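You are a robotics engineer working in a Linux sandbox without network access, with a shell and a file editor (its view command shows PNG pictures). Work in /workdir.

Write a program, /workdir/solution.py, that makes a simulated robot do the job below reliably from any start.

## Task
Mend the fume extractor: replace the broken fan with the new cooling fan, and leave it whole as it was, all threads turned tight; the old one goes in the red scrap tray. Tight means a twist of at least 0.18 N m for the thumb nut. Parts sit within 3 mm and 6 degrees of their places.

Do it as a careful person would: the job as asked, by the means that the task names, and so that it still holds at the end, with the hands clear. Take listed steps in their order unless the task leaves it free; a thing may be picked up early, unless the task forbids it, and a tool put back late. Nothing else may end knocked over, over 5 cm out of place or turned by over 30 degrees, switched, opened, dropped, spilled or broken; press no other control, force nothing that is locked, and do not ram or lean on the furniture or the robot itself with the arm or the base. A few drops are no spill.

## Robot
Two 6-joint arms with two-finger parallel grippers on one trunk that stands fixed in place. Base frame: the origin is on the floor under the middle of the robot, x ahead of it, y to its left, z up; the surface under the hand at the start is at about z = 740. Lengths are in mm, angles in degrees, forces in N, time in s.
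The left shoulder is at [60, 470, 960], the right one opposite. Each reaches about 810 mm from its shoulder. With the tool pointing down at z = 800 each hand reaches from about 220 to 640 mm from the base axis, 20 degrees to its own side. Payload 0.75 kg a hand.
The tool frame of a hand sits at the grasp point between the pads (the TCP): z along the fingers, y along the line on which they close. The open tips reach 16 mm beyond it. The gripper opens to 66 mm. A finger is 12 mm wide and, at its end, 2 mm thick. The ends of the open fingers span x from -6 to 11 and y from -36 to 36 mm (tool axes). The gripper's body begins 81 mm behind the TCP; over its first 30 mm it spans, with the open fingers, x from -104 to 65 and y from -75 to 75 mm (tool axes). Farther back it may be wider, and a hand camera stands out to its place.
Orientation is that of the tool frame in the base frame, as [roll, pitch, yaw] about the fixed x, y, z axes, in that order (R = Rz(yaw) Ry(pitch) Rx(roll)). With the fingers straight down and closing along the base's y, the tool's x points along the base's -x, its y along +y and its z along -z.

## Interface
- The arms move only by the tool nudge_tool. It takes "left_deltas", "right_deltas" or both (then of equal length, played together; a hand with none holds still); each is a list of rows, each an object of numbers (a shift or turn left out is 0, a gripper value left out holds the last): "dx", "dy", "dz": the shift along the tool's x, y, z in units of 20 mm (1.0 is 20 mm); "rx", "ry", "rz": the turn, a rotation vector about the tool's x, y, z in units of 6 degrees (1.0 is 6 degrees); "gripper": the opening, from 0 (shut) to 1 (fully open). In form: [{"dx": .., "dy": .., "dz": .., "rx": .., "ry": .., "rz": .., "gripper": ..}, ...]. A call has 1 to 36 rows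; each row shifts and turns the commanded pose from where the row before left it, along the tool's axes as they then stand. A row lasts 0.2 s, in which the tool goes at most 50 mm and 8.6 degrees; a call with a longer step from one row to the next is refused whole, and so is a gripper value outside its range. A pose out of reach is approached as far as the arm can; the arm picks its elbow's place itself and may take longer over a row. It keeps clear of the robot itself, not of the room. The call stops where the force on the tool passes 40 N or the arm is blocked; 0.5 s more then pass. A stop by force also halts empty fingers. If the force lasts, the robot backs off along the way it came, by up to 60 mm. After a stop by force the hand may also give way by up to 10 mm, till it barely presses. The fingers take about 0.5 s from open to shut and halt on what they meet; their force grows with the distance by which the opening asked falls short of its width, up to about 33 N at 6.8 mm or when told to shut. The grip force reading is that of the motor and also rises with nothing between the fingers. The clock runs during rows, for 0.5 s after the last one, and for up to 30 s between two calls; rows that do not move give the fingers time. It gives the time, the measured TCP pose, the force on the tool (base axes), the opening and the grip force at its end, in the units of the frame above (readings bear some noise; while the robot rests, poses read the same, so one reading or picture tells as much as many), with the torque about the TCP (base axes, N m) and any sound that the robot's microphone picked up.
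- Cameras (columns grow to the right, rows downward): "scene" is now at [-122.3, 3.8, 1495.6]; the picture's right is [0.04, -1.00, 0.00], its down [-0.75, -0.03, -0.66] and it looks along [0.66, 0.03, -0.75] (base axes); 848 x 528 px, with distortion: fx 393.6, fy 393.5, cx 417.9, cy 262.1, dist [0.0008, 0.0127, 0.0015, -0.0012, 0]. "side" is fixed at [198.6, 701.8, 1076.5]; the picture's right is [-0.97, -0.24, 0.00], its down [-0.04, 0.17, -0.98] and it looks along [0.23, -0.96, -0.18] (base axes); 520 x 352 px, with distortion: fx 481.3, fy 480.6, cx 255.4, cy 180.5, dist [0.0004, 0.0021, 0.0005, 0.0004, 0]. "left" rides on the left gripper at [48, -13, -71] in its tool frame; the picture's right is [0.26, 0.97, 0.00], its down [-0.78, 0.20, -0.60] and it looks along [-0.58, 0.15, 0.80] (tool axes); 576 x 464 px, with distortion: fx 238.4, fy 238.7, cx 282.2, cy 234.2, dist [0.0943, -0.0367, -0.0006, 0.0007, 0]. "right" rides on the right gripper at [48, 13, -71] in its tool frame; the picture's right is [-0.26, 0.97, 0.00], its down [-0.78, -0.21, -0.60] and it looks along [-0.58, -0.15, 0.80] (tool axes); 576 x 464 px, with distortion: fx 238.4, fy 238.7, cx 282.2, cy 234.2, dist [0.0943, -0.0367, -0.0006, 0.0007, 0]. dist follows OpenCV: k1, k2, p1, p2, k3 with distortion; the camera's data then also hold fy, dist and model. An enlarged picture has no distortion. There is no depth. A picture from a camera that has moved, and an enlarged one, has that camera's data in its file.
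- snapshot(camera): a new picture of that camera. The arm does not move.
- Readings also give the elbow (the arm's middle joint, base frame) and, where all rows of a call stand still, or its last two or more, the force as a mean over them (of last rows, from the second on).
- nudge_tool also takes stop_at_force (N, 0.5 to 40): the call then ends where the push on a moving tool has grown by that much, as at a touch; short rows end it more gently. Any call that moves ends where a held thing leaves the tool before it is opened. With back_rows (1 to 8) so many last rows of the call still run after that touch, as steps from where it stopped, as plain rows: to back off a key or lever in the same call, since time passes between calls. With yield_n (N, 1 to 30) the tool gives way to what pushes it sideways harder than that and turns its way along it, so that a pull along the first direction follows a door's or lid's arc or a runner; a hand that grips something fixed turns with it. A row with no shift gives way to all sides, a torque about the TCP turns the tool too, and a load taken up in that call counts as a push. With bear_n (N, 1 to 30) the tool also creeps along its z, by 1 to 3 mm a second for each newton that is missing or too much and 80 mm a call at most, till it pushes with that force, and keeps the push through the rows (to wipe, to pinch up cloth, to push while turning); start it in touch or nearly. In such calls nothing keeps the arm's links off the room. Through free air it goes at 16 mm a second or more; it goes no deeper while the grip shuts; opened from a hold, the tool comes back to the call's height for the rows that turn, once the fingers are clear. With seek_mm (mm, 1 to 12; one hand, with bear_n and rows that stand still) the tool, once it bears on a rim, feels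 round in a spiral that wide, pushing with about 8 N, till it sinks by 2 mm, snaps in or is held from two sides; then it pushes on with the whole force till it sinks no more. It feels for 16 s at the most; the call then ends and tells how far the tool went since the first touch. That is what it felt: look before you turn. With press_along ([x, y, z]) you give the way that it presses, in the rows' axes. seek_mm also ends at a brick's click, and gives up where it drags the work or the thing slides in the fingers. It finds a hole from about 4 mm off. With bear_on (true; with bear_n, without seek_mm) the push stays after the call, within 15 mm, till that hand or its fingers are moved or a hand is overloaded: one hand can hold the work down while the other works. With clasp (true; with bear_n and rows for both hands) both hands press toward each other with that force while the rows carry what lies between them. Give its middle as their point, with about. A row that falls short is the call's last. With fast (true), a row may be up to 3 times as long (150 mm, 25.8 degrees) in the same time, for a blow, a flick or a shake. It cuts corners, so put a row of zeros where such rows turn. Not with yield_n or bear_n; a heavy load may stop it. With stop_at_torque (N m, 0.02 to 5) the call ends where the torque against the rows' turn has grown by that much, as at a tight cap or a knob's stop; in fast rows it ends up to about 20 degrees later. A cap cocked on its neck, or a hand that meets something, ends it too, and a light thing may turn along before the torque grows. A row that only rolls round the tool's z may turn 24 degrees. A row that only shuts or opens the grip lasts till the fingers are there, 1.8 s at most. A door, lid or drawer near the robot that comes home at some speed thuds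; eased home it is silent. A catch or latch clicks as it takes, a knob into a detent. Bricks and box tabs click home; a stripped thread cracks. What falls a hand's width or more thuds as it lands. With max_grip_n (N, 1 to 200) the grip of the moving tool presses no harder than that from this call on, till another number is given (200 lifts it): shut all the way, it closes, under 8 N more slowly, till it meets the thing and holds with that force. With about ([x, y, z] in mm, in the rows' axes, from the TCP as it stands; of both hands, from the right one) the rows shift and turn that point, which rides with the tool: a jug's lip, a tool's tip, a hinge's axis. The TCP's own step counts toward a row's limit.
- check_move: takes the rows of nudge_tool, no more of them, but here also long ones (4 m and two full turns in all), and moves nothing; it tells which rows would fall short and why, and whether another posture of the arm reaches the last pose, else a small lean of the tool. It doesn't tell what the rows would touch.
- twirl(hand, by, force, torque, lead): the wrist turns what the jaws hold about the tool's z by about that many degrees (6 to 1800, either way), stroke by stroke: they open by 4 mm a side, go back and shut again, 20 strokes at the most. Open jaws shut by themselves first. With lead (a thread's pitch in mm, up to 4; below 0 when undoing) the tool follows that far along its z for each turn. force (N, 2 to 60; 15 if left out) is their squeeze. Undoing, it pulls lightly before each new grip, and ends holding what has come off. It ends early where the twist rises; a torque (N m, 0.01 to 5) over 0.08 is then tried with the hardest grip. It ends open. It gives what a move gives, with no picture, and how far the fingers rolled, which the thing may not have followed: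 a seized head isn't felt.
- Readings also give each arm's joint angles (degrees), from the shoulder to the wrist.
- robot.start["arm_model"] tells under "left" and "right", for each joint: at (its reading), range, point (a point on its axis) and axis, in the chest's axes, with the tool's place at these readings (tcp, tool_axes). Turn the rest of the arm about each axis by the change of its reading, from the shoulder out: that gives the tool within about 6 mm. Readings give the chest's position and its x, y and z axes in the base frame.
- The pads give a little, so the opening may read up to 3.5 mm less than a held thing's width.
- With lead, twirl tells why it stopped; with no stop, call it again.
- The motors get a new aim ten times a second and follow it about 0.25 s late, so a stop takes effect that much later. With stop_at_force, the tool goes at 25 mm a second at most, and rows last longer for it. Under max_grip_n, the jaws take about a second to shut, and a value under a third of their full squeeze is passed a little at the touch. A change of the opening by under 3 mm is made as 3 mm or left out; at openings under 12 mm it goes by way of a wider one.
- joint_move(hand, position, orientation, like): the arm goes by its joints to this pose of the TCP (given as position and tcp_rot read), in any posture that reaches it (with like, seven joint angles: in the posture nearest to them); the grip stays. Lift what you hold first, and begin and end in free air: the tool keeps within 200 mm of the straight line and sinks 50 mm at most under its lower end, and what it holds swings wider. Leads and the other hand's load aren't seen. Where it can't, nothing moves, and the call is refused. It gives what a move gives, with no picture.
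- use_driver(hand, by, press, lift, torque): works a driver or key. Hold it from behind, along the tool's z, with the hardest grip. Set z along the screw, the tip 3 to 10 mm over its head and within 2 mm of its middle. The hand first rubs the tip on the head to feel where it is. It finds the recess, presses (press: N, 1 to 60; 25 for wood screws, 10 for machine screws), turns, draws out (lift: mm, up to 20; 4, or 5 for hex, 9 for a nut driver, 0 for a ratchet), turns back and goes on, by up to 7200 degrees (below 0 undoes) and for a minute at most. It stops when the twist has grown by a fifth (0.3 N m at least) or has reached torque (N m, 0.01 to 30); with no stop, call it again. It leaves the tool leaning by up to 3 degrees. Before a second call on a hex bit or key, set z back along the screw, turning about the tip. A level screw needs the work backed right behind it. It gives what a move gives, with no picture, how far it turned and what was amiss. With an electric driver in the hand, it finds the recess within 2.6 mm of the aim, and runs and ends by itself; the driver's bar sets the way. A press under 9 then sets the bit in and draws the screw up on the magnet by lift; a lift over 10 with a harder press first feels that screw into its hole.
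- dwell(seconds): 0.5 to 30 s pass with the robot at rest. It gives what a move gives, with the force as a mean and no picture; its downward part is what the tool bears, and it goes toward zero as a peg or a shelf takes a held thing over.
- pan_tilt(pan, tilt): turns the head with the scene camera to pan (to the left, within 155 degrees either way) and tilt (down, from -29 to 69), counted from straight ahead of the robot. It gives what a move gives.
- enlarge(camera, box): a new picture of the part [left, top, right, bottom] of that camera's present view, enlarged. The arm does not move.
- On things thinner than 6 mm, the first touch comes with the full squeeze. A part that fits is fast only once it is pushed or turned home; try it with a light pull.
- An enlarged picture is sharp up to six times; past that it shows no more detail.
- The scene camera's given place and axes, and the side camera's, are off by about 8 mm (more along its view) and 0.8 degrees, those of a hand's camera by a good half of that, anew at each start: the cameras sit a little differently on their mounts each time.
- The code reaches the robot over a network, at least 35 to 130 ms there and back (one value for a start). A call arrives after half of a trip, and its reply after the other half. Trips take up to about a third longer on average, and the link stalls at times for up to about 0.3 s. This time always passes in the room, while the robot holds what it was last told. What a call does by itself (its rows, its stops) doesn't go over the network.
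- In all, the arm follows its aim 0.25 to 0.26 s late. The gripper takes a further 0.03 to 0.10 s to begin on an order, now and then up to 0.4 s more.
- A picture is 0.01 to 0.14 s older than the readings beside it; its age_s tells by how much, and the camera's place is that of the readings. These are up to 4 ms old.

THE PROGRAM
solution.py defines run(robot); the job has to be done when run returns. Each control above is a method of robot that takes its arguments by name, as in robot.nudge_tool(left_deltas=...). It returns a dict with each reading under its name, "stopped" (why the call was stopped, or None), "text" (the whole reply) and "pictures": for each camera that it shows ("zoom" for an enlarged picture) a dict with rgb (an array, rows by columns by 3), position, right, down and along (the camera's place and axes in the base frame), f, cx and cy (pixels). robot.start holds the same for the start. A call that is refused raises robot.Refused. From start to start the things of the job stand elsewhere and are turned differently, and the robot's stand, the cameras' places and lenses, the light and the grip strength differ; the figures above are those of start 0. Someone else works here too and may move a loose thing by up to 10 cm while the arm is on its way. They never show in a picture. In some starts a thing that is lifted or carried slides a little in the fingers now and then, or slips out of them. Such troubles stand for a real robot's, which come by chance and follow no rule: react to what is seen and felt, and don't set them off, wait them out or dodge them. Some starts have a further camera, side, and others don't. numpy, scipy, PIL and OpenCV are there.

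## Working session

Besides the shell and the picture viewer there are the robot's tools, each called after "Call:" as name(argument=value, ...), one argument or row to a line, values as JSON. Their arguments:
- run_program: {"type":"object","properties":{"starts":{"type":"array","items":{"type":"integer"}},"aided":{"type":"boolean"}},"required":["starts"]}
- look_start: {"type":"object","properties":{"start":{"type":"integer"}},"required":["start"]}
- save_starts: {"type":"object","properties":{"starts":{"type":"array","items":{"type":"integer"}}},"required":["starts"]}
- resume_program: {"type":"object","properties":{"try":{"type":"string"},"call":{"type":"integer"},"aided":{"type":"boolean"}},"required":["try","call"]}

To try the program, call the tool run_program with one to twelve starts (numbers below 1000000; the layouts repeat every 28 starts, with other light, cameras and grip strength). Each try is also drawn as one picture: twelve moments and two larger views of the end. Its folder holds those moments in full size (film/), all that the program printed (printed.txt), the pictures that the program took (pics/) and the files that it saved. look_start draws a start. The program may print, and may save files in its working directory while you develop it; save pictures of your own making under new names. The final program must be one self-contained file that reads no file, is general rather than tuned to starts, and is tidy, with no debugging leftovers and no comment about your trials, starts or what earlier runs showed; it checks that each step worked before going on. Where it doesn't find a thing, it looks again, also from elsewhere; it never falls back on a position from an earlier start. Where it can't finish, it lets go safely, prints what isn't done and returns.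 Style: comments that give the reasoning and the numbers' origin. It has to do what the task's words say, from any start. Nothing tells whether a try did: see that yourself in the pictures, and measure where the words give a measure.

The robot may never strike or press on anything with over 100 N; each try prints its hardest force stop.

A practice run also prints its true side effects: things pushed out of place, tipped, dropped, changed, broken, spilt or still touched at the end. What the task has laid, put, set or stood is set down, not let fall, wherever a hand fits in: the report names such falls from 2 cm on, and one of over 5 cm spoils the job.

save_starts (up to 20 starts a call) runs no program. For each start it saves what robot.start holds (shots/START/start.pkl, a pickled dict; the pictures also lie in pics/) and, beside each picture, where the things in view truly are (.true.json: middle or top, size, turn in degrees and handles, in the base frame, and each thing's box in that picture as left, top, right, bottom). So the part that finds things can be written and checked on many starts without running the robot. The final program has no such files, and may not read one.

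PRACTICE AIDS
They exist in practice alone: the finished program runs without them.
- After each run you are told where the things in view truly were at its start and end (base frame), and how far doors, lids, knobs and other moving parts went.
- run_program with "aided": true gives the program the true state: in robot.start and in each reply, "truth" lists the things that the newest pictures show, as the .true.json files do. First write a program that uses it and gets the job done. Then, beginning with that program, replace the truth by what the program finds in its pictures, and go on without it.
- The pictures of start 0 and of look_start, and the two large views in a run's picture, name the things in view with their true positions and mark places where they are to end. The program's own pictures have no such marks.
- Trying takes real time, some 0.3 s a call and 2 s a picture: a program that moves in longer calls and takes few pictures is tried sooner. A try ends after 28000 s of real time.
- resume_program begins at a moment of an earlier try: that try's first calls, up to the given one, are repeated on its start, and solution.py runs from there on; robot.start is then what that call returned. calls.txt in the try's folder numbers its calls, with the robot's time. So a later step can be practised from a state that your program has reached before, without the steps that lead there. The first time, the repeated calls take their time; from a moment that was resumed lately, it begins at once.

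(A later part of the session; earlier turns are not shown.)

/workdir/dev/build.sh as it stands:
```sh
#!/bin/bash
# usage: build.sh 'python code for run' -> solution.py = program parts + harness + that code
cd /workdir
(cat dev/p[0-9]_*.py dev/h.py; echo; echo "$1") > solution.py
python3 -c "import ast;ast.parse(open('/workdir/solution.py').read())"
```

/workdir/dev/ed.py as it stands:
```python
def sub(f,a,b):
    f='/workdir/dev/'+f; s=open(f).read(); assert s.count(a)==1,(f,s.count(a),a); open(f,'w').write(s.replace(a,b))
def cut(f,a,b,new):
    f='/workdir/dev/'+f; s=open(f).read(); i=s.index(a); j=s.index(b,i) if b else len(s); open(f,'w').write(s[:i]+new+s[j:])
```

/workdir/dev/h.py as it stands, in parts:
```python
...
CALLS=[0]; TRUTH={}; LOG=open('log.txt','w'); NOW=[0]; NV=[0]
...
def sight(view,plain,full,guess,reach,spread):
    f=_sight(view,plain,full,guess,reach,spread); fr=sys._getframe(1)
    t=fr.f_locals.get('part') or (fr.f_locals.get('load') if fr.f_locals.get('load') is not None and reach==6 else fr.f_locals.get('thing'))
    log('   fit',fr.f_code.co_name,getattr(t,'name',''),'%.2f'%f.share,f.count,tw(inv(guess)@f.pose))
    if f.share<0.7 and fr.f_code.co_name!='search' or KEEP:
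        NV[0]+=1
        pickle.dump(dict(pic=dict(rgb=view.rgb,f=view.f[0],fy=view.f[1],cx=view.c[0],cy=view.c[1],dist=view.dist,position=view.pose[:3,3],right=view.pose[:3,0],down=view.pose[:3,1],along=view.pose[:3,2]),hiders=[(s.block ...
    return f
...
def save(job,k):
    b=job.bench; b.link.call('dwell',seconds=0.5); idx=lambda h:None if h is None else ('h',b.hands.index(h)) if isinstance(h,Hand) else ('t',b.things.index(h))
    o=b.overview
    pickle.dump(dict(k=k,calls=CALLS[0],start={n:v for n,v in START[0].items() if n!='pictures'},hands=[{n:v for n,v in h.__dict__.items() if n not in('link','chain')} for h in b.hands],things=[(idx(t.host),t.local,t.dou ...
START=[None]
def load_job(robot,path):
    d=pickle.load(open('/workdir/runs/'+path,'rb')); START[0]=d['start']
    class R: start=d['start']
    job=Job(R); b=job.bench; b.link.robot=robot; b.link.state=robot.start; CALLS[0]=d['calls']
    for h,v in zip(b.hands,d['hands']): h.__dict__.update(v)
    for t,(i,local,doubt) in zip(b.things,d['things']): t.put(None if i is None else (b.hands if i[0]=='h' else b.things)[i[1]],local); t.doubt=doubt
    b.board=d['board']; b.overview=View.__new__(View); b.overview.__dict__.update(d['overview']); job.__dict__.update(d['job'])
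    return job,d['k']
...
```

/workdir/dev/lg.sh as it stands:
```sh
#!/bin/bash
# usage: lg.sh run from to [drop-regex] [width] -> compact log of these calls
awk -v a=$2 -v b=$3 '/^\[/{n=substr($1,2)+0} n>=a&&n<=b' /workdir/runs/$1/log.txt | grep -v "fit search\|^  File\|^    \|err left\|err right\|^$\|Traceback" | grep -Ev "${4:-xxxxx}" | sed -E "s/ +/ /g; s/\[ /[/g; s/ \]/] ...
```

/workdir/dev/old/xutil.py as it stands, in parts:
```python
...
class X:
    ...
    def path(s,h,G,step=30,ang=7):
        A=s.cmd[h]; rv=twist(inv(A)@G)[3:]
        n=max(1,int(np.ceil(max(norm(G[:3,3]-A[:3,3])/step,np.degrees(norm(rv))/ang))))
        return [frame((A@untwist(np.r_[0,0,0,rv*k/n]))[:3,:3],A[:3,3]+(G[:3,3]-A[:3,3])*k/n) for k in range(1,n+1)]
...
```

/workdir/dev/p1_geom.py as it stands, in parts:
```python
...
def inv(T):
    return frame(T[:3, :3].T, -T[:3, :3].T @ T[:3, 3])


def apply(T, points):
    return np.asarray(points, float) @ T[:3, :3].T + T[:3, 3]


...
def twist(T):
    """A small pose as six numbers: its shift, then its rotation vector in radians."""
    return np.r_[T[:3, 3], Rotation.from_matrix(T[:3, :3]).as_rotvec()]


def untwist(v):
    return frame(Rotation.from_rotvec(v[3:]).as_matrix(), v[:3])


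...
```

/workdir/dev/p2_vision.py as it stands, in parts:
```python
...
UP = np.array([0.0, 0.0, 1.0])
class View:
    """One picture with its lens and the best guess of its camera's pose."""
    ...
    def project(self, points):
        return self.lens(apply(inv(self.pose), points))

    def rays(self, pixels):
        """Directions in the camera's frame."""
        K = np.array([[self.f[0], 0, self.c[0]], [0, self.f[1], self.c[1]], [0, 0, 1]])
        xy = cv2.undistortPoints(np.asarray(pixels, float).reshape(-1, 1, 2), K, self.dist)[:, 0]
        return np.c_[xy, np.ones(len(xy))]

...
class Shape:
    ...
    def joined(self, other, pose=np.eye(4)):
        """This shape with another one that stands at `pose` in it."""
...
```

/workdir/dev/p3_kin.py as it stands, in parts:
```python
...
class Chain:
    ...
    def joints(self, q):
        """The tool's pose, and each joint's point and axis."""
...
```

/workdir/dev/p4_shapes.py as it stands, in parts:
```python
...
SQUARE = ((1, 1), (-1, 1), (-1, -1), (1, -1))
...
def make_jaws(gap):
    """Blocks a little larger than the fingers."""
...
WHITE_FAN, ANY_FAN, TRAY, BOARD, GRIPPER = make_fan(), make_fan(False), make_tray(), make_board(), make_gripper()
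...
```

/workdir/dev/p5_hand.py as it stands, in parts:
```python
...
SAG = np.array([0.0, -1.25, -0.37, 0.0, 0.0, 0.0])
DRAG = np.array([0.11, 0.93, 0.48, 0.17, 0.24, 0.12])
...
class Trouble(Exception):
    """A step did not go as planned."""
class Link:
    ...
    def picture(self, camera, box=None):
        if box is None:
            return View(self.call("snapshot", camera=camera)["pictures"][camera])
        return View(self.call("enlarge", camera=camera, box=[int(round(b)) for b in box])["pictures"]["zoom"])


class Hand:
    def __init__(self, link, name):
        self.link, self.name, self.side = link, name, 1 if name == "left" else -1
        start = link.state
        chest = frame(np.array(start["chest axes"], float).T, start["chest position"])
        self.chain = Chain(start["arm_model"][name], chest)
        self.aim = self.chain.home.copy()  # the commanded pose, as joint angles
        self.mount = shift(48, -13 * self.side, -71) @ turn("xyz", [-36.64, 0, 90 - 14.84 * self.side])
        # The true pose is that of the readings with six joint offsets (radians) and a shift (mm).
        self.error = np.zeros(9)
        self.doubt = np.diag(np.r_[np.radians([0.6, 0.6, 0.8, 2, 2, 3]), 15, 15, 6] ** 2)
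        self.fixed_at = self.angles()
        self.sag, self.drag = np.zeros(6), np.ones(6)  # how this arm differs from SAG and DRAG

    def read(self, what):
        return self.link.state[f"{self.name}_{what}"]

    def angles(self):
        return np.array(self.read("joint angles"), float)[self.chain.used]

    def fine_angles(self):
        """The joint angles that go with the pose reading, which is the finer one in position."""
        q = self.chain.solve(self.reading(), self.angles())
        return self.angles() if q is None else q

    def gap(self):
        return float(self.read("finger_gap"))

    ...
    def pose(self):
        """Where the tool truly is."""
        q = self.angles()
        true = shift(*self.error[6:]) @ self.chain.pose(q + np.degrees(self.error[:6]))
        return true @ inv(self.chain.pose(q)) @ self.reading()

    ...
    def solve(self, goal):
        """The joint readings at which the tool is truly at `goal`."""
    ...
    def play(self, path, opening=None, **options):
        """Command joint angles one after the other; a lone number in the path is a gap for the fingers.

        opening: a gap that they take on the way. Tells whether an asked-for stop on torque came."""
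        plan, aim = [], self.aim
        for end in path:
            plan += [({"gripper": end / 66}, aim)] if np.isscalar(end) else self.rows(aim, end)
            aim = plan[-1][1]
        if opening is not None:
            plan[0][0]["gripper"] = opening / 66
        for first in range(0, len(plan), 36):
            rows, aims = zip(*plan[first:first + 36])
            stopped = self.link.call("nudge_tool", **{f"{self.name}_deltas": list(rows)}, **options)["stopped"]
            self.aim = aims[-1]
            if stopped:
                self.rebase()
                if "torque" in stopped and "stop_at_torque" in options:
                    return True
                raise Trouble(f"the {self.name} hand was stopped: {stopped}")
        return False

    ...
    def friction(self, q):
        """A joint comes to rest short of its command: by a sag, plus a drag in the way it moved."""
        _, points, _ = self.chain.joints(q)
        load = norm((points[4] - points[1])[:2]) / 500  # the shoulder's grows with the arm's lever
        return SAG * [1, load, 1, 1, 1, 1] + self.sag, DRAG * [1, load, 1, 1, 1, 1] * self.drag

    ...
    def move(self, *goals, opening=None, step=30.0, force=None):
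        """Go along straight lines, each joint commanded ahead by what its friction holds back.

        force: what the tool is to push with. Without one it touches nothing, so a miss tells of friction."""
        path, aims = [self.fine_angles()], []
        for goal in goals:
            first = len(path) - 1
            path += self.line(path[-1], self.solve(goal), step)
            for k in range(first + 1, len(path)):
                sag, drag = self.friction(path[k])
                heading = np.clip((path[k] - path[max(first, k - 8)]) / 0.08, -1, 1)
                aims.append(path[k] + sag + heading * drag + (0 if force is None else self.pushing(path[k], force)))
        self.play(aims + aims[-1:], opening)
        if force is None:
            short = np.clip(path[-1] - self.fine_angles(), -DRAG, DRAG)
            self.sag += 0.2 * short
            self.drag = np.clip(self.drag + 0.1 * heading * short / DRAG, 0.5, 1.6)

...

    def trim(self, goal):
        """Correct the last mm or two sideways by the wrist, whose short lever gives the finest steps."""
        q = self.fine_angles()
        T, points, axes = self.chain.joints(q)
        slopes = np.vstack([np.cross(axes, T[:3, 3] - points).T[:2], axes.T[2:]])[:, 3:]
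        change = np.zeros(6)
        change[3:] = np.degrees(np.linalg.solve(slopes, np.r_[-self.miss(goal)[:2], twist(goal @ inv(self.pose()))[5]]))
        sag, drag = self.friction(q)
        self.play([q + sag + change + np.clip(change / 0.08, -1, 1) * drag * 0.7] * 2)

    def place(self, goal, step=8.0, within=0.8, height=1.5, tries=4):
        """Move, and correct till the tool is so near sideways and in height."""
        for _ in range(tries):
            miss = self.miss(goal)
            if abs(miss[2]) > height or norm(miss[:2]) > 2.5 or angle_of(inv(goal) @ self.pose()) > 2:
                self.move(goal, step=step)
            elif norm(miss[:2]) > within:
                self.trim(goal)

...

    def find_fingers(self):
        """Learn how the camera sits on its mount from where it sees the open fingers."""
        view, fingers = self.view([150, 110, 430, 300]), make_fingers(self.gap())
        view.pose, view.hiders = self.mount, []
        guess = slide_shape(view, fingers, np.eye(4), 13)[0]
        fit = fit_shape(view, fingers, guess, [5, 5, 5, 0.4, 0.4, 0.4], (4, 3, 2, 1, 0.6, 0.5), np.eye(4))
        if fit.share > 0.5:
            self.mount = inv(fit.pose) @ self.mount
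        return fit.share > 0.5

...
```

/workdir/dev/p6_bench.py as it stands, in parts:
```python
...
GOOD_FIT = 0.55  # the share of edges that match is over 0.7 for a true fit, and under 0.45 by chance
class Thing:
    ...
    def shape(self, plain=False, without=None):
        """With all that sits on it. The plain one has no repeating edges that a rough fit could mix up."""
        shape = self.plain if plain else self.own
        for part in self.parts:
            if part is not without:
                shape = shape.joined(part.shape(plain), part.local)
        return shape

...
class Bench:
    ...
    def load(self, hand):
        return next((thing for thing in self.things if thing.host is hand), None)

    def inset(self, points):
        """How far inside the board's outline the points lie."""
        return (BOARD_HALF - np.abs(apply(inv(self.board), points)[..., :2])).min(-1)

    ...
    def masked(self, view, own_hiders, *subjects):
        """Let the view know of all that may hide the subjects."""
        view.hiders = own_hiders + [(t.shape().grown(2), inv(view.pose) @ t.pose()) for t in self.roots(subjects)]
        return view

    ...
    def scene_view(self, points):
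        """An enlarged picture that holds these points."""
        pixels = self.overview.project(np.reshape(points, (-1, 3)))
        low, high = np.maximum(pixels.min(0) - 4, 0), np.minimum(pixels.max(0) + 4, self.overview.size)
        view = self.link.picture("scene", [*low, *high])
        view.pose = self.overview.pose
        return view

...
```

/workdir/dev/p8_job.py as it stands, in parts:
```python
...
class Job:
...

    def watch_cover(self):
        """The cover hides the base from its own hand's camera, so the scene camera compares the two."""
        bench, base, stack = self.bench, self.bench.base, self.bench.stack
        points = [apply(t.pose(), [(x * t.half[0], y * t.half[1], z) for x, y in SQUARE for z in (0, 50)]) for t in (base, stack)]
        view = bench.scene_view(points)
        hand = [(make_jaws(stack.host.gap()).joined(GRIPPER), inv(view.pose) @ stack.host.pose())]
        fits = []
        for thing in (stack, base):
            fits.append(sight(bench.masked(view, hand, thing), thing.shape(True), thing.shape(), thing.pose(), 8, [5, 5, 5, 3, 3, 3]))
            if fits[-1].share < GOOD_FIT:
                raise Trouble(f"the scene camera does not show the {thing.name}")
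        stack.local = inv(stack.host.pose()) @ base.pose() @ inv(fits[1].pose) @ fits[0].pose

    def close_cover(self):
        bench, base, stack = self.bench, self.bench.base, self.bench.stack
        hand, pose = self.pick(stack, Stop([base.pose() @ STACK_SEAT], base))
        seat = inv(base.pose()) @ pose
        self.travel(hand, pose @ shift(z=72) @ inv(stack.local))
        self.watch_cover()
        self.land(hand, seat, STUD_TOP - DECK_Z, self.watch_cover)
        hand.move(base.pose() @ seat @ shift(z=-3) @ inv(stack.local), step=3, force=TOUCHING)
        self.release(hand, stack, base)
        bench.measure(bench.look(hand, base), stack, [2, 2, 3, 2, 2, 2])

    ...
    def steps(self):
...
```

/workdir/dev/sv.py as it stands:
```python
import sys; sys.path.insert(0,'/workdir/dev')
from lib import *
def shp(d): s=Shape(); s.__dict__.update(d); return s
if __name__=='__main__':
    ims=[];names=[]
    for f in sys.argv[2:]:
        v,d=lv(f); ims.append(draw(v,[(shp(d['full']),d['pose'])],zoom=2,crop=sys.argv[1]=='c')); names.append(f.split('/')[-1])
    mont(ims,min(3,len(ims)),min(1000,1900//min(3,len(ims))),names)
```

View /workdir/start0/pics/000_scene.png

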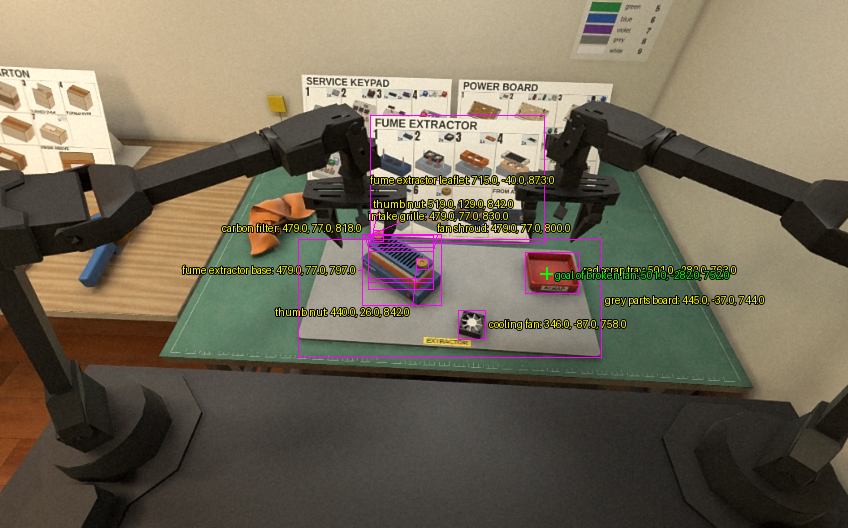

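```bash
cd /workdir; ls runs/032_start0; cat runs/032_start0/printed.txt | head -40; tail -30 runs/032_start0/solution.py; dev/lg.sh 031_start20 173 260 | head -120
```

```text
calls.txt
film
film.png
log.txt
pics
printed.txt
solution.py
v0234_1.pkl
FAILED 9 screw on the first nut 351 KeyError()
extractor[333  66 748  82] scrap[ 491 -288  748   88] cover[333  67 788  82] new[329  41 788  82] broken[ 496 -286  756 -152] sound[337  92 788  82] thumb[481 107 748 -91] thumb[343 130 835  82]
        try: job.attempt(step) if hasattr(job,'attempt') else step()
        except Exception as e:
            print('FAILED',k,name,CALLS[0],repr(e)); log(traceback.format_exc()); print(state(job)); return job
        save(job,k+1); log('DONE',state(job)); print('%d@%d'%(k+1,CALLS[0]),end=' ')
    return job

def probe(job,hand,nut,grip,off,step,n,limit):
    hand.place(job.stroke_start(hand, nut, 60) @ shift(-off))
    hand.play([hand.rest(), 0], max_grip_n=grip); s=hand.pose(); out=[]
    for k in range(n):
        hand.play([hand.rolled(hand.aim, step)] * 2)
        job.bench.link.picture(hand.name)
        ny=[t[2] for t in TRUTH[CALLS[0]] if t[0]=='nut' and t[1][2]>830]; by=[t[2] for t in TRUTH[CALLS[0]] if t[0]=='grille']
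        lag=(hand.angles()[5]-hand.aim[5])*hand.side
        log('P',k*step,'Tz %.2f lag %.1f gap %.1f'%(hand.read('torque')[2],lag,hand.gap()),(inv(s)@hand.pose())[:3,3],ny,by,hand.read('finger_force'))
        if hand.read('torque')[2]>limit or hand.gap()<20.5: break
    hand.play([hand.rest(), 38]); job.nut_lift(hand,1)
    log('P end',[t[2] for t in TRUTH[CALLS[0]] if t[0]=='nut' and t[1][2]>830])
    return k
_spin=Job.spin_on
def spin(self,hand,nut,slowly):
    if (inv(nut_seat(1))@nut.local)[2,3]>0.35: return _spin(self,hand,nut,False)
    for k in range(4):
        log('P gentle')
        if probe(self,hand,nut,15,0,10,14,0.16)<13: break
    log('P firm'); probe(self,hand,nut,200,2.5,2,20,0.42)
    log('P firm'); probe(self,hand,nut,200,2.5,2,20,0.42)
    raise KeyError
Job.spin_on=spin
def run(robot): run_steps(robot,'031_start0/ck9.pk')
173 DONE extractor[399 13 748 75] scrap[387 -313 748 -6] cover[483 186 748 -28] new[392 -11 788 75] broken[390 -313 755 24] sound[406 38 788 75] thumb[474 -133 748 -28] t
173 STEP 8 put the cover back
173 choose cover ('left', 'lean -8', [array([482.7, 185.9, 748. , -27.8]), array([399.1, 13.3, 788. , 75.])])
173 grasp left cover
174 r 17 [308. -424.8 978.7] F [5.8 1. 0.] Tz -0.02 gap 61.6 
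175 l 14 [66] [491.3 179.2 901.3] F [-9.8 6.1 -1.9] Tz 0.03 gap 66.0 
176 l 5 [491.8 180.7 854.2] F [1.3 -0.4 1.6] Tz 0.01 gap 66.0 
177 fit look cover 1.00 351 [-0.2 -0. -0.3 -0.1 0. -0.1]
178 l 6 [492.2 180.4 819.1] F [0.8 -0.8 1.8] Tz -0.05 gap 66.0 
179 fit look cover 1.00 345 [0.1 0.2 -0.2 0.1 0. -0.]
180 l 10 [492.3 180.2 768.5] F [-0.9 1.1 2.5] Tz -0.04 gap 66.0 
181 l 2 [0] [491.8 179.7 768.5] F [-3.4 3.2 0.5] Tz 0.0 gap 56.8 
181 lift left
182 l 6 [492. 179.4 784.4] F [0.8 -1.2 -6.] Tz 0.05 gap 56.8 
183 fit look cover 0.99 327 [0.3 -0.1 0.6 0.2 -0. 0.]
183 T shroud[488,179,776]/153/0 filter[488,179,795]/153/0 grille[488,179,806]/153/0
184 l 22 [406.7 9.6 897.2] F [-0.4 1. 0.2] Tz -0.03 gap 56.8 
185 l 3 [406.6 11.7 877.4] F [1.4 -1.1 0.9] Tz 0.0 gap 56.8 
186 fit watch_cover cover 0.86 106 [0.7 0.2 0.1 0.4 -0.3 0.7]
186 fit watch_cover extractor 0.82 301 [0.2 -3.5 -4.9 0. -0.5 0.5]
186 rel [0.9 4.8 75.6 0.5 0.2 0.]
186 T shroud[404,6,870]/-105/1 filter[404,5,889]/-105/1 grille[404,5,900]/-105/1
186 land left
187 l 5 [410.6 8.2 866.2] F [-6.5 8.1 0.9] Tz -0.08 gap 56.8 
188 l 2 [411. 7.9 866.1] F [6.2 -7.7 0.1] Tz -0.02 gap 56.8 
189 l 2 [410.2 9.2 866.2] F [7.6 -9.7 -1.2] Tz -0.01 gap 56.8 
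190 fit watch_cover cover 0.89 100 [-1. -3. -3.7 0.1 -0.4 0.5]
190 fit watch_cover extractor 0.79 279 [0.1 -3.4 -4.6 -0. -0.5 0.5]
190 rel [-0.9 0.9 65.3 0.1 0.1 0.3]
190 T shroud[408,3,859]/-105/0 filter[408,3,878]/-105/0 grille[408,3,889]/-105/0
191 l 2 [411.3 8.5 865.8] F [-2.1 2.2 4.6] Tz 0.0 gap 56.8 
192 l 2 [411.3 8.4 865.9] F [-7.2 6.7 2.8] Tz 0.0 gap 56.8 
193 l 2 [411.4 8.4 865.8] F [7.4 -9.6 -1.1] Tz 0.02 gap 56.8 
194 fit watch_cover cover 0.91 103 [-0.7 -3. -4.4 -0.1 -0.1 0.6]
194 fit watch_cover extractor 0.81 285 [0.2 -3.7 -5. -0. -0.5 0.6]
194 rel [-1.4 0.2 65.6 -0.2 0.5 -0.3]
194 T shroud[409,2,859]/-105/0 filter[409,2,877]/-105/0 grille[408,2,889]/-105/0
195 l 6 [412.2 7.8 865.9] F [-3.1 4.3 14.9] Tz -0.05 gap 56.8 
196 fit watch_cover cover 0.89 102 [-0.6 -3.7 -5.3 0. -0.5 0.5]
196 fit watch_cover extractor 0.80 285 [0.1 -3.7 -4.8 0. -0.4 0.6]
196 rel [-1.8 -0.8 65.3 -0.5 0.5 -0.2]
196 T shroud[410,2,859]/-105/1 filter[409,2,877]/-105/1 grille[409,2,889]/-105/1
197 l 4 [406.3 9. 807.3] F [-0.2 1.1 0.6] Tz 0.01 gap 56.8 ['the left tool went since the first touch: [-5.6, 1.2, -58.6]', 'stopped in row 4 (left hand): it sank and bea
199 fit watch_cover cover 0.91 90 [-1. -1.6 -2.5 0.8 0.3 0.7]
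199 fit watch_cover extractor 0.88 100 [-0. -2.6 -3.5 0.8 -1.6 1.3]
199 rel [-1.3 6.7 7.8 -0.8 1.5 -0.7]
199 T shroud[404,3,800]/-105/1 filter[404,3,819]/-105/1 grille[404,3,830]/-105/1
200 l 6 [408.5 7.8 806.6] F [-15. 17.6 16.2] Tz -0.03 gap 56.8 
200 release left cover extractor
201 l 2 [66] [408.5 9.2 805.] F [5.6 -6.6 -0.6] Tz -0.03 gap 66.0 
202 l 11 [407.9 11. 867.] F [1.1 0. -5.1] Tz 0.0 gap 66.0 
203 fit look extractor 0.80 254 [-28.3 -2.5 -7. 1.9 0.5 0.6]
203 let_go
204 l 2 [66] [408. 11.4 867.5] F [1.2 -2.1 -0.2] Tz -0.01 gap 66.0 
205 l 29 [315.4 414.9 980.9] F [5.7 -0.9 -0.2] Tz 0.03 gap 66.0 
206 r 2 [62] [306.1 -425.6 979.2] F [-2. -1. -2.3] Tz 0.05 gap 61.6 
206 survey
207 fit survey extractor 0.93 557 [-0.7 -3.4 -5.2 0.3 -0.1 1.2]
207 fit survey scrap tray 0.64 175 [-8.8 -1.8 -4. 0.1 0.4 0.2]
207 fit survey thumb nut 0.83 55 [-1.8 -0.6 -0.3 -0.1 0.3 0.]
207 fit survey thumb nut 0.88 58 [-2.3 -0.7 -0.3 -0.4 0.2 -0.]
207 choose cover ('left', 'lean -16', [array([397.5, 11.1, 794.9, 75.4]), array([402.2, 11.7, 788. , 76.1])])
207 grasp left cover
208 l 27 [66] [404.4 13.6 897.9] F [-6.9 7.1 -1.2] Tz 0.06 gap 66.0 
209 fit look extractor 0.91 370 [-0.9 2.2 -7.3 3. -0.2 -0.8]
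209 T fan[399,-21,798]/165/0 shroud[405,2,800]/-105/0 filter[405,2,818]/-105/0 grille[405,2,830]/-105/0
210 l 6 [412.1 10.7 856.3] F [-7.6 8.4 0.2] Tz 0.02 gap 66.0 
211 fit look extractor 0.87 331 [-0.7 -3.6 0.2 -3.3 0.4 0.]
211 fit measure cover 0.96 331 [-0.2 -1.2 0.1 -1.7 0.2 -0.]
212 l 2 [409.7 12.9 856.8] F [7.9 -8.9 -0.5] Tz -0.06 gap 66.0 
213 l 2 [409.1 11.7 856.4] F [-6.8 6.8 0.] Tz 0.04 gap 66.0 
214 l 10 [408.4 12.5 805.] F [-1.3 1.3 2.2] Tz -0.05 gap 66.0 
215 l 2 [409. 10.5 807.5] F [0.5 -0.8 -3.7] Tz 0.03 gap 66.0 
216 l 2 [0] [408.6 10.7 807.8] F [-0.2 -1. -0.7] Tz 0.08 gap 56.8 
216 lift left
217 l 18 [408.9 11. 872.5] F [1. -1.8 -5.9] Tz 0.03 gap 56.8 
218 fit look cover 0.96 313 [-0.1 0.3 -0. 0.1 -0.1 0.]
218 T shroud[406,3,865]/-105/1 filter[406,3,883]/-105/1 grille[406,3,895]/-105/1
219 l 3 [410. 15.1 887.2] F [8.3 -9. -2.2] Tz -0.02 gap 56.8 
220 l 2 [409. 15.6 870.3] F [0.3 -0.7 1.4] Tz -0.03 gap 56.8 
221 fit watch_cover cover 0.86 156 [1.2 3.6 -5.3 1.5 0. 1.4]
221 fit watch_cover extractor 0.76 288 [2.6 4.9 -4.6 0.2 -0.3 1.2]
221 rel [3.1 4.8 68.7 1.5 0.1 1.9]
221 T shroud[406,7,862]/-103/2 filter[406,7,881]/-103/2 grille[407,7,892]/-103/2
221 land left
222 l 3 [408.8 15. 866.7] F [6.9 -7.9 0.9] Tz -0.02 gap 56.8 
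223 l 2 [408.8 15. 866.7] F [-1.5 2.7 6.7] Tz -0.04 gap 56.8 
224 l 2 [408.9 14.8 866.7] F [-6.4 9.1 4.3] Tz 0.0 gap 56.8 
225 fit watch_cover cover 0.88 152 [2.1 4.8 -4.7 0.2 0.1 1.1]
225 fit watch_cover extractor 0.77 284 [2.6 4.8 -4.7 0.2 -0.4 1.2]
225 rel [2.3 4.3 65.2 -0.1 0.6 1.6]
225 T shroud[406,7,859]/-103/0 filter[406,7,877]/-103/0 grille[406,7,889]/-103/0
226 l 2 [409.3 14.2 866.7] F [-5.6 7.7 3.6] Tz -0.02 gap 56.8 
227 l 2 [409.4 14. 866.7] F [1.6 0.5 11.8] Tz -0.11 gap 56.8 
228 l 2 [409.3 14. 866.7] F [0.3 1.6 10.5] Tz -0.07 gap 56.8 
229 fit watch_cover cover 0.88 152 [1.7 4.2 -4.9 0.1 -0. 1.2]
229 fit watch_cover extractor 0.76 279 [0.3 8.1 1. -0.3 0.5 0.6]
229 rel [2.1 -0.7 59.4 0. -0.2 2.1]
229 T shroud[407,6,859]/-103/0 filter[406,6,877]/-103/0 grille[406,6,889]/-103/0
230 l 4 [406.3 15.5 866.6] F [8.8 -7.7 2.] Tz -0.09 gap 56.8 
231 fit watch_cover cover 0.89 150 [1.4 8.1 0.8 -0.2 0.5 0.6]
231 fit watch_cover extractor 0.77 276 [2.6 5. -4.4 0.1 -0.4 1.2]
231 rel [2.1 5.8 64.4 -0.7 0.8 1.1]
231 T shroud[404,7,859]/-103/1 filter[403,7,877]/-103/1 grille[403,7,889]/-103/1
232 l 4 [404.8 11.1 856.8] F [-1.6 1.5 1.] Tz -0.04 gap 56.8 ['the left tool went since the first touch: [-1.6, -4.0, -9.6]', 'stopped in row 4 (left hand): it sank and b
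234 fit watch_cover cover 0.93 161 [4.1 5.6 -3.4 0.3 -9.3 1.3]
234 fit watch_cover extractor 0.73 243 [2.4 5.1 -4.4 0.2 -0.3 1.1]
234 rel [-0.8 6.3 55.6 -1.3 -7.6 2.3]
234 T shroud[402,3,850]/-102/8 filter[401,0,868]/-102/8 grille[400,-1,879]/-102/8
235 l 21 [407.9 12.7 806.2] F [1.1 2.2 17.4] Tz -0.61 gap 56.8 q6 105.3 
235 release left cover extractor
236 l 2 [66] [408. 12.7 806.] F [-1.4 2. 1.5] Tz -0.02 gap 66.0 
237 l 9 [408.3 13. 855.8] F [0.6 -0.7 -3.9] Tz 0.09 gap 66.0 
238 fit look extractor 0.91 364 [1.1 2.8 1.1 0.9 -0.3 -1.]
238 T shroud[405,4,800]/-104/0 filter[405,4,818]/-104/0 grille[405,4,830]/-105/0
238 fit measure cover 0.91 322 [0.1 -1.3 0.2 -1.7 -0.1 -0.1]
239 DONE extractor[407 8 748 74] scrap[378 -314 748 -5] cover[405 7 793 74] new[400 -16 788 74] broken[381 -314 755 24] sound[414 32 788 74] thumb[472 -133 748 -28] thumb
239 STEP 9 screw on the first nut
239 choose thumb nut ('left', 'lean 0', [array([361. , 185.3, 748. , -58.1]), array([425.4, 70.4, 835. , -106.4])])
239 grasp left thumb nut
```

View /workdir/runs/031_start20/film.png

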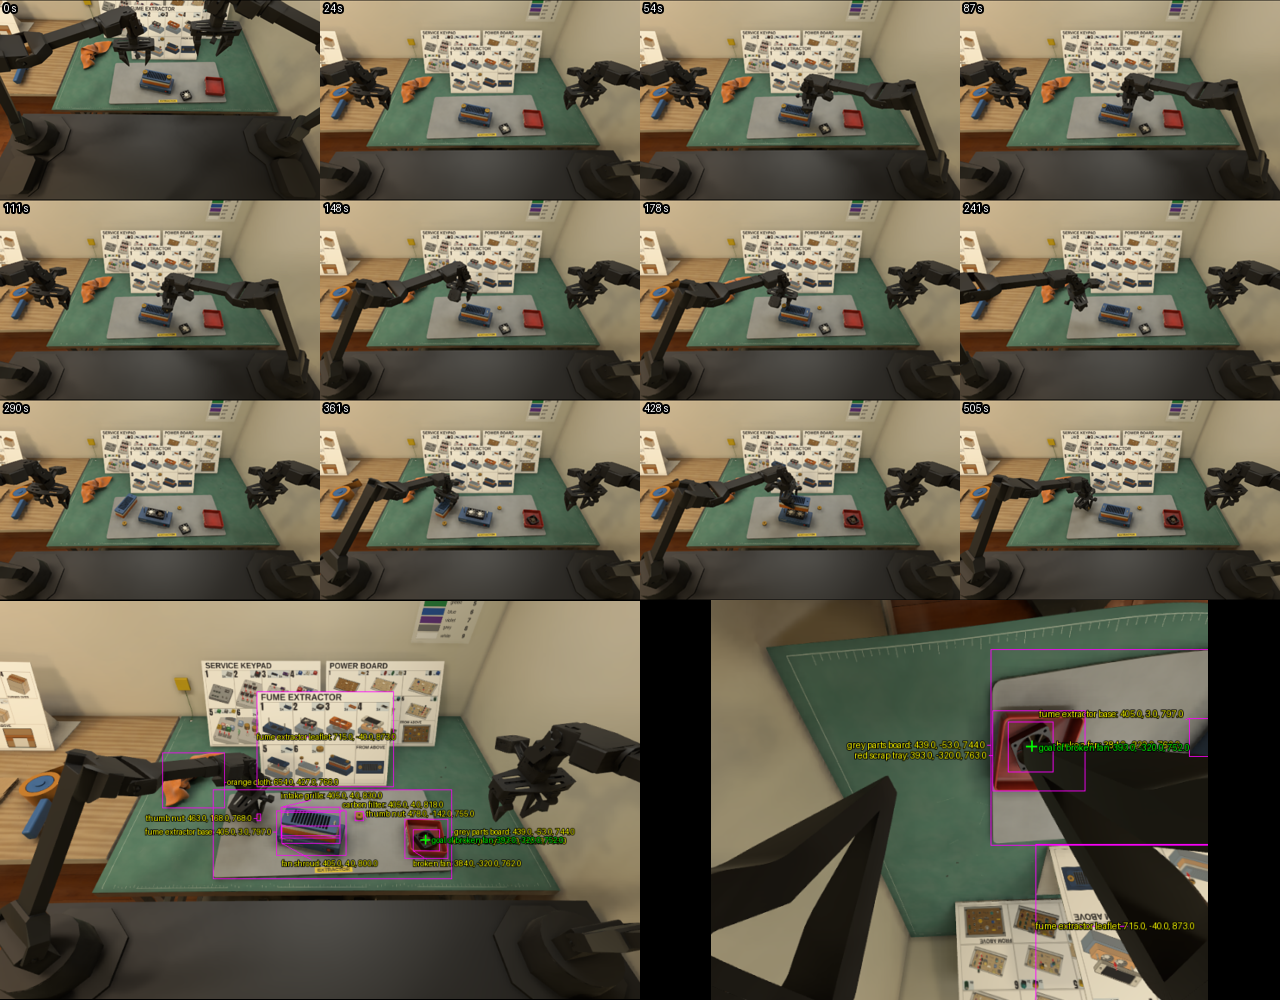

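```bash
cd /workdir; cp -r dev /workdir/dev_bak_032 2>/dev/null; cat > /tmp/e.py <<'EOF'
import sys; sys.path.insert(0,'/workdir/dev')
from ed import *
sub('p5_hand.py','''        self.sag, self.drag = np.zeros(6), np.ones(6)  # how this arm differs from SAG and DRAG
''','''        self.sag, self.drag = np.zeros(6), np.ones(6)  # how this arm differs from SAG and DRAG
        self.heading = np.zeros(6)  # which way each joint is being pulled
        self.camera = View(start["pictures"][name])
''')
sub('p5_hand.py','''        plan, aim = [], self.aim
''','''        plan, aim, self.heading = [], self.aim, np.zeros(6)
''')
sub('p5_hand.py','''        self.play(aims + aims[-1:], opening)
''','''        self.play(aims + aims[-1:], opening)
        self.heading = np.trunc(heading)
''')
cut('p5_hand.py','    def trim(self, goal):','    def place(','''    def creep(self, change):
        """Turn the joints by small angles. One that goes on as before keeps its lag, so friction doesn't matter."""
        q, way = self.fine_angles(), np.sign(change) * (np.abs(change) > 0.02)
        sag, drag = self.friction(q)
        heading = np.where(way == 0, self.heading, way)
        self.play([np.where(way == 0, self.aim, np.where(way == self.heading, self.aim, q + sag + 0.7 * way * drag) + change)] * 2)
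        self.heading = heading

    def slopes(self):
        """How the tool's x, y, z (mm) and yaw (degrees) change with a degree of each joint."""
        T, points, axes = self.chain.joints(self.fine_angles())
        return np.vstack([np.radians(np.cross(axes, T[:3, 3] - points)).T, axes[:, 2]])

    def trim(self, goal):
        """Correct the last mm or two sideways by the wrist, whose short lever gives the finest steps."""
        miss = np.r_[self.miss(goal)[:2], np.degrees(twist(self.pose() @ inv(goal))[5])]
        self.creep(np.r_[0, 0, 0, np.linalg.solve(self.slopes()[[0, 1, 3], 3:], -miss)])

    def sink(self, depth):
        """A small step straight down by shoulder and elbow alone, so that the wrist's play doesn't come in."""
        self.creep(np.r_[0, np.linalg.lstsq(self.slopes()[:3, 1:3], -depth * UP, rcond=None)[0], 0, 0, 0])

''')
sub('p5_hand.py','''    def find_fingers(self):''','''    def close_view(self, points):
        """An enlarged picture that holds these points."""
        self.camera.pose = self.pose() @ self.mount
        return self.view(self.camera.box(points, 14))

    def find_fingers(self):''')
sub('p2_vision.py','''    def rays(self, pixels):''','''    def box(self, points, margin):
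        pixels = self.project(np.reshape(points, (-1, 3)))
        return np.r_[np.maximum(pixels.min(0) - margin, 0), np.minimum(pixels.max(0) + margin, self.size)]

    def rays(self, pixels):''')
sub('p6_bench.py','''        pixels = self.overview.project(np.reshape(points, (-1, 3)))
        low, high = np.maximum(pixels.min(0) - 4, 0), np.minimum(pixels.max(0) + 4, self.overview.size)
        view = self.link.picture("scene", [*low, *high])
''','''        view = self.link.picture("scene", self.overview.box(points, 4))
''')
sub('p6_bench.py','''    def inset(self, points):''','''    def other(self, hand):
        return self.right if hand is self.left else self.left

    def inset(self, points):''')
cut('p8_job.py','    def watch_cover(self):','    def close_cover(','''    def watch_cover(self):
        """The cover hides the base from its own hand's camera, so two other cameras compare them.

        Neither tells distance well, but they look from different sides."""
        bench, base, stack = self.bench, self.bench.base, self.bench.stack
        hand, guess = stack.host, stack.pose()
        points = [apply(t.pose(), [(x * t.half[0], y * t.half[1], z) for x, y in SQUARE for z in (0, 50)]) for t in (base, stack)]
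        information, pull = np.diag(1 / np.r_[5, 5, 5, np.radians([3, 3, 3])] ** 2), np.zeros(6)
        for view, tilt in ((bench.scene_view(points), 0.15), (bench.other(hand).close_view(points), 3)):
            hiders = view.hiders + [(make_jaws(hand.gap()).joined(GRIPPER), inv(view.pose) @ hand.pose())]
            for thing, spread in ((base, [15, 15, 15, tilt, tilt, 3]), (stack, [5, 5, 5, 3, 3, 3])):
                fit = sight(bench.masked(view, hiders, thing), thing.shape(True), thing.shape(), thing.pose(), 15, spread)
                if fit.share < GOOD_FIT:
                    raise Trouble(f"the {thing.name} can't be made out from the side")
                if thing is base:
                    view.pose = base.pose() @ inv(fit.pose) @ view.pose
            information, pull = information + fit.information, pull + fit.information @ twist(inv(guess) @ fit.pose)
        stack.local = stack.local @ untwist(np.linalg.solve(information, pull))

''')
# harness: checkpoints of older builds lack new attributes
sub('h.py',"class R: start=d['start']","class R: start=dict(d['start'],pictures=d.get('pictures') or pickle.load(open('/workdir/shots/%s/start.pkl'%path.split('/')[0].split('start')[1],'rb'))['pictures'])")
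sub('h.py',"START[0]=d['start']\n","\n")
sub('h.py',"    job=Job(R); b=job.bench;","    START[0]=R.start; job=Job(R); b=job.bench;")
sub('h.py',"dict(k=k,calls=CALLS[0],","dict(k=k,calls=CALLS[0],pictures={n:dict(p,rgb=np.asarray(p['rgb'])//255) for n,p in START[0]['pictures'].items() if n in ('left','right')},")
sub('h.py',"if n not in('link','chain')","if n not in('link','chain','camera')")
EOF
python3 /tmp/e.py
dev/build.sh '
def exp(job):
    bench, base, stack = job.bench, job.bench.base, job.bench.stack
    hand, pose = job.pick(stack, Stop([base.pose() @ STACK_SEAT], base))
    seat = inv(base.pose()) @ pose
    at=lambda h: base.pose() @ shift(z=59 + h) @ seat @ inv(stack.local)
    job.travel(hand, at(16))
    o=bench.other(hand); x,y=base.pose()[:2,3]
    o.move(job.lookout(o,x-30,y*o.side+270,base.pose())@shift(z=20)@turn("y",10),step=40)
    def w(tag):
        job.watch_cover(); log("W",tag,np.round(tw(inv(base.pose()@seat)@stack.pose()),2),"miss",hand.miss(at(0)),"lag",np.round(hand.aim-hand.fine_angles(),2),hand.heading)
    w("first")
    hand.move(at(6),step=4); w("moved")
    for k in range(4): hand.trim(at(6)); w("trim")
    for k in range(10):
        hand.sink(1.5); w("sink")
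        if hand.read("wrist_force")[2]>9: return
    hand.move(at(-30),step=3,force=TOUCHING); w("down")
def run(robot):
    global KEEP
    job,k=load_job(robot,"031_start20/ck8.pk"); KEEP=True; exp(job)
'; cat dev/lib.py | head -40
```

```text
import glob,pickle,sys,json
from scipy.spatial import ConvexHull
for f in sorted(glob.glob('/workdir/dev/p[0-9]_*.py')): exec(compile(open(f).read(),f,'exec'))
np.set_printoptions(precision=2, suppress=True, linewidth=200)
sys.path.insert(0,'/workdir/dev')
from mont import mont
def ld(f): return pickle.load(open(glob.glob(f)[0],'rb'))
def draw(view, items, zoom=1, crop=True):
    im=cv2.resize(view.rgb[:,:,::-1],None,fx=zoom,fy=zoom,interpolation=cv2.INTER_CUBIC).copy()
    allp=[]
    for shape,pose in items:
        pts,pix,nrm,con,sl=visible_edges(view,shape,inv(view.pose)@pose)
        if len(pts)==0: continue
        off,st=edge_candidates(view,pix,nrm,con,3)
        ok=np.any((st>0)&(np.abs(off)<3*np.hypot(.35,sl*view.f[0]/np.median(pts[:,2]))[:,None]),1)
        for p,o in zip(pix,ok):
            q=((p+.5)*zoom-.5)
            cv2.circle(im,tuple(np.round(q*16).astype(int)),20,(0,255,0) if o else (255,0,255),-1,cv2.LINE_AA,4)
        allp.append(pix*zoom)
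    if crop and allp:
        p=np.vstack(allp); a=np.maximum(p.min(0)-30,0).astype(int); b=(p.max(0)+30).astype(int)
        im=im[a[1]:b[1],a[0]:b[0]]
    return im
def rectify(view, pose, z, hx, hy, s=6):
    x,y=np.meshgrid(np.arange(-hx*s,hx*s+1)/s,-np.arange(-hy*s,hy*s+1)/s)
    P=apply(pose,np.stack([x,y,np.full(x.shape,z)],-1))
    im=cv2.remap(view.rgb,view.project(P).astype(np.float32),None,cv2.INTER_CUBIC)[:,:,::-1].copy()
    for k in range(-(hx//10)*10,hx+1,10):
        cv2.line(im,((k+hx)*s,0),((k+hx)*s,8),(0,255,255),1); cv2.putText(im,str(k),((k+hx)*s-8,20),0,.35,(0,255,255),1)
    for k in range(-(hy//10)*10,hy+1,10):
        cv2.line(im,(0,(hy-k)*s),(8,(hy-k)*s),(0,255,255),1); cv2.putText(im,str(k),(10,(hy-k)*s+4),0,.35,(0,255,255),1)
    return im
def tcp(r,h): return shift(*r[h+'_position'])@turn('xyz',r[h+'_tcp_rot'])
def tw(T): v=twist(T); v[3:]=np.degrees(v[3:]); return v
def lv(f):
    d=ld(f); v=View(d['pic'])
    for blocks,p in d.get('hiders',[]):
        s=Shape(); s.blocks=blocks; v.hiders.append((s,p))
    return v,d
def last(): return sorted(glob.glob('/workdir/runs/*'))[-1]
```

Call:
resume_program(
  try="031_start20",
  call=173,
  aided=true,
)

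```text
start 20: the program ran to its end; ended at 401 s after 63 calls; force stops 0; side effects: fx shroud is still touched; picture: runs/033_start20/film.png
truly, at the start (base frame, mm): fume extractor base middle [405.0, 4.0, 797.0], turned -105.0 degrees; cooling fan middle [332.0, -156.0, 758.0], turned 112.0 degrees; fan shroud middle [405.0, 4.0, 800.0], turned -105.0 degrees; carbon filter middle [405.0, 4.0, 818.0], turned -105.0 degrees; intake grille middle [405.0, 4.0, 830.0], turned -105.0 degrees; thumb nut middle [421.0, 67.0, 842.0], turned -105.0 degrees; thumb nut middle [389.0, -59.0, 842.0], turned -105.0 degrees; red scrap tray top [393.0, -320.0, 752.0], turned 175.0 degrees; grey parts board middle [439.0, -53.0, 744.0], turned -88.0 degrees; red scrap tray middle [393.0, -320.0, 763.0], turned 175.0 degrees; fume extractor leaflet middle [715.0, -40.0, 873.0], turned -90.0 degrees
truly, at the end (base frame, mm): fume extractor base middle [405.0, 3.0, 797.0], turned -105.0 degrees; cooling fan middle [412.0, 28.0, 798.0], turned -105.0 degrees; cooling fan middle [398.0, -21.0, 798.0], turned 165.0 degrees; fan shroud middle [405.0, 4.0, 824.0], turned -105.0 degrees; carbon filter middle [405.0, 4.0, 842.0], turned -105.0 degrees; intake grille middle [405.0, 4.0, 854.0], turned -105.0 degrees; thumb nut middle [368.0, 177.0, 755.0], turned 54.0 degrees; thumb nut middle [478.0, -142.0, 755.0], turned -4.0 degrees; broken fan middle [384.0, -320.0, 762.0], turned -156.0 degrees; red scrap tray top [393.0, -320.0, 752.0], turned 175.0 degrees; grey parts board middle [439.0, -53.0, 744.0], turned -88.0 degrees; red scrap tray middle [393.0, -320.0, 763.0], turned 175.0 degrees; fume extractor leaflet middle [715.0, -40.0, 873.0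], turned -90.0 degrees
```

```bash
cd /workdir; dev/lg.sh 033_start20 184 300 " rel | T | l 2 " 200 | awk '/fit/{printf "%s ",$5 ~ /^[01]\./ ? $5 : $4; next} {print}' | cut -c1-220; dev/lg.sh 033_start20 184 190 " rel " 200; cd runs/033_start20; python3 ../../dev/sv.py n $(ls v*.pkl | sed -n '8,9p;10,11p')
```

```text
184 l 23 [405.5 11. 897.4] F [-6.5 9.4 -2.1] Tz -0.05 gap 56.8 
185 l 3 [406.2 11.2 879.7] F [-0.4 -0.7 0.1] Tz 0.0 gap 56.8 
186 r 12 [371.1 -258.5 908.8] F [-4.7 -2.6 -0.4] Tz -0.04 gap 61.6 
0.81 0.86 0.82 0.96 188 W first [1.3 2. 72.1 0.6 -0.6 0.3] miss [-1.4 1.6 13.1] lag [-0.2 -0.7 -0.1 0. -0.3 -0.2] [-1. 1. 1. 0. -1. -1.]
189 l 3 [406.8 11. 867.7] F [-1.7 2.2 -0.8] Tz -0.01 gap 56.8 
0.80 0.89 0.86 0.76 191 W moved [0.4 1.1 60.8 0.2 -0. 0.3] miss [-0.8 0.6 1.8] lag [-0.1 -0.4 -0.9 0.2 0.4 -0.6] [-0. 1. 1. 1. -1. -1.]
0.81 0.91 0.85 0.77 194 W trim [0.5 0.7 60.5 0.1 -0.1 -0.2] miss [-0.5 0.6 1.5] lag [-0.1 -0.3 -1. -0.1 0.3 -0.4] [-0. 1. 1. -1. -1. -1.]
0.79 0.91 0.86 0.79 197 W trim [0.6 -0.1 59.4 0.1 0.1 -0.1] miss [0.3 0.6 0.4] lag [-0.1 -0.5 -0.8 0. 0.1 -0.2] [-0. 1. 1. -1. -1. 1.]
0.80 0.91 0.88 0.80 200 W trim [0.5 -0.2 59.3 0.1 0. -0.] miss [0.3 0.5 0.3] lag [-0.1 -0.6 -0.8 0.3 -0. -0.2] [-0. 1. 1. 1. -1. 1.]
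0.81 0.89 0.85 0.78 203 W trim [-0.6 0.5 59.2 0.3 0.4 -0.1] miss [-0.5 -0.4 0.2] lag [-0.1 -0.6 -0.7 0.1 -0.1 -0.1] [-0. 1. 1. 1. -1. 1.]
0.80 0.90 0.88 0.81 206 W sink [-1.4 -0.5 59.5 0.2 0.2 0.] miss [0.2 -1.4 0.4] lag [-0.1 -0.7 -0.6 0. -0.2 -0.1] [-0. 1. -1. 1. -1. 1.]
0.81 0.89 0.84 0.79 209 W sink [-1.2 -0.4 58.4 0.3 0.1 0.1] miss [0.2 -1.3 -0.6] lag [-0.1 -0.6 -0.7 -0. -0.1 -0.] [-0. 1. -1. 1. -1. 1.]
0.80 0.90 0.90 0.79 212 W sink [-1.7 -1.1 58. 0.3 0.4 -0.] miss [0.8 -1.8 -1.] lag [-0.1 -0.5 -0.8 -0.1 0.1 -0.] [-0. 1. -1. 1. -1. 1.]
0.80 0.89 0.91 0.82 215 W sink [-1.5 -0.6 57.1 0.2 0.1 0.3] miss [0.2 -1.6 -1.9] lag [-0.1 -0.4 -0.9 -0.1 0.2 0.] [-0. 1. -1. 1. -1. 1.]
0.76 0.89 0.84 0.86 218 W sink [-0.5 0.2 53.1 0.7 -0.4 0.2] miss [-0.1 -0.7 -5.9] lag [-0.1 -0.7 -0.7 0. -0.2 0.] [-0. 1. -1. 1. -1. 1.]
0.74 0.89 0.82 0.88 221 W sink [-0.6 -0. 53.1 0.7 -0.4 0.2] miss [0. -0.7 -5.9] lag [-0.1 -0.6 -0.6 0. -0.3 0.] [-0. 1. -1. 1. -1. 1.]
0.75 0.90 0.80 0.87 224 W sink [-0.6 -0.1 51.9 0.7 -0.4 0.2] miss [0.1 -0.8 -7.1] lag [-0.1 -0.5 -0.8 0. -0.1 -0.1] [-0. 1. -1. 1. -1. 1.]
0.76 0.91 0.83 0.88 227 W sink [-0.9 -0.4 51.6 0.6 -0.4 0.3] miss [0.3 -1.2 -7.4] lag [-0.1 -0.3 -0.8 0.1 0. -0.1] [-0. 1. -1. 1. -1. 1.]
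0.76 0.92 0.82 0.88 230 W sink [-1.7 -0.5 51.1 0.5 0.1 -0.1] miss [0.2 -1.8 -7.9] lag [-0.1 -0.2 -0.9 0.1 0.2 -0.1] [-0. 1. -1. 1. -1. 1.]
0.75 0.91 0.83 0.91 233 W sink [-1.6 -0.4 49.9 0.4 -0. 0.1] miss [0.1 -1.7 -9.1] lag [-0.1 -0.1 -1. 0. 0.3 0.] [-0. 1. -1. 1. -1. 1.]
234 l 8 [407.5 10.3 831.3] F [1.3 -2.1 0.] Tz -0.02 gap 56.8 
0.85 0.92 0.86 0.93 236 W down [1.3 1.1 24.6 0.7 -1.2 0.6] miss [-0.6 1.1 -34.4] lag [-0.1 -0.8 -0.3 -0.1 -0.1 -0.4] [-0. 1. 1. -1. -1. -1.]
184 l 23 [405.5 11. 897.4] F [-6.5 9.4 -2.1] Tz -0.05 gap 56.8 
185 l 3 [406.2 11.2 879.7] F [-0.4 -0.7 0.1] Tz 0.0 gap 56.8 
186 r 12 [371.1 -258.5 908.8] F [-4.7 -2.6 -0.4] Tz -0.04 gap 61.6 
188 fit watch_cover extractor 0.81 297 [-1.9 0.1 0.6 -0. 0.2 0.1]
188 fit watch_cover cover 0.86 102 [2. 0.1 0.3 0.4 -0.3 0.5]
188 fit watch_cover extractor 0.82 291 [2.7 -7. 0.6 -0.6 -0.4 0.1]
188 fit watch_cover cover 0.96 45 [1. -0.5 1.5 -0.1 -0.6 -0.1]
188 T shroud[404,6,872]/-105/1 filter[404,5,890]/-105/1 grille[404,5,901]/-105/1
188 W first [1.3 2. 72.1 0.6 -0.6 0.3] miss [-1.4 1.6 13.1] lag [-0.2 -0.7 -0.1 0. -0.3 -0.2] [-1. 1. 1. 0. -1. -1.]
189 l 3 [406.8 11. 867.7] F [-1.7 2.2 -0.8] Tz -0.01 gap 56.8 
```

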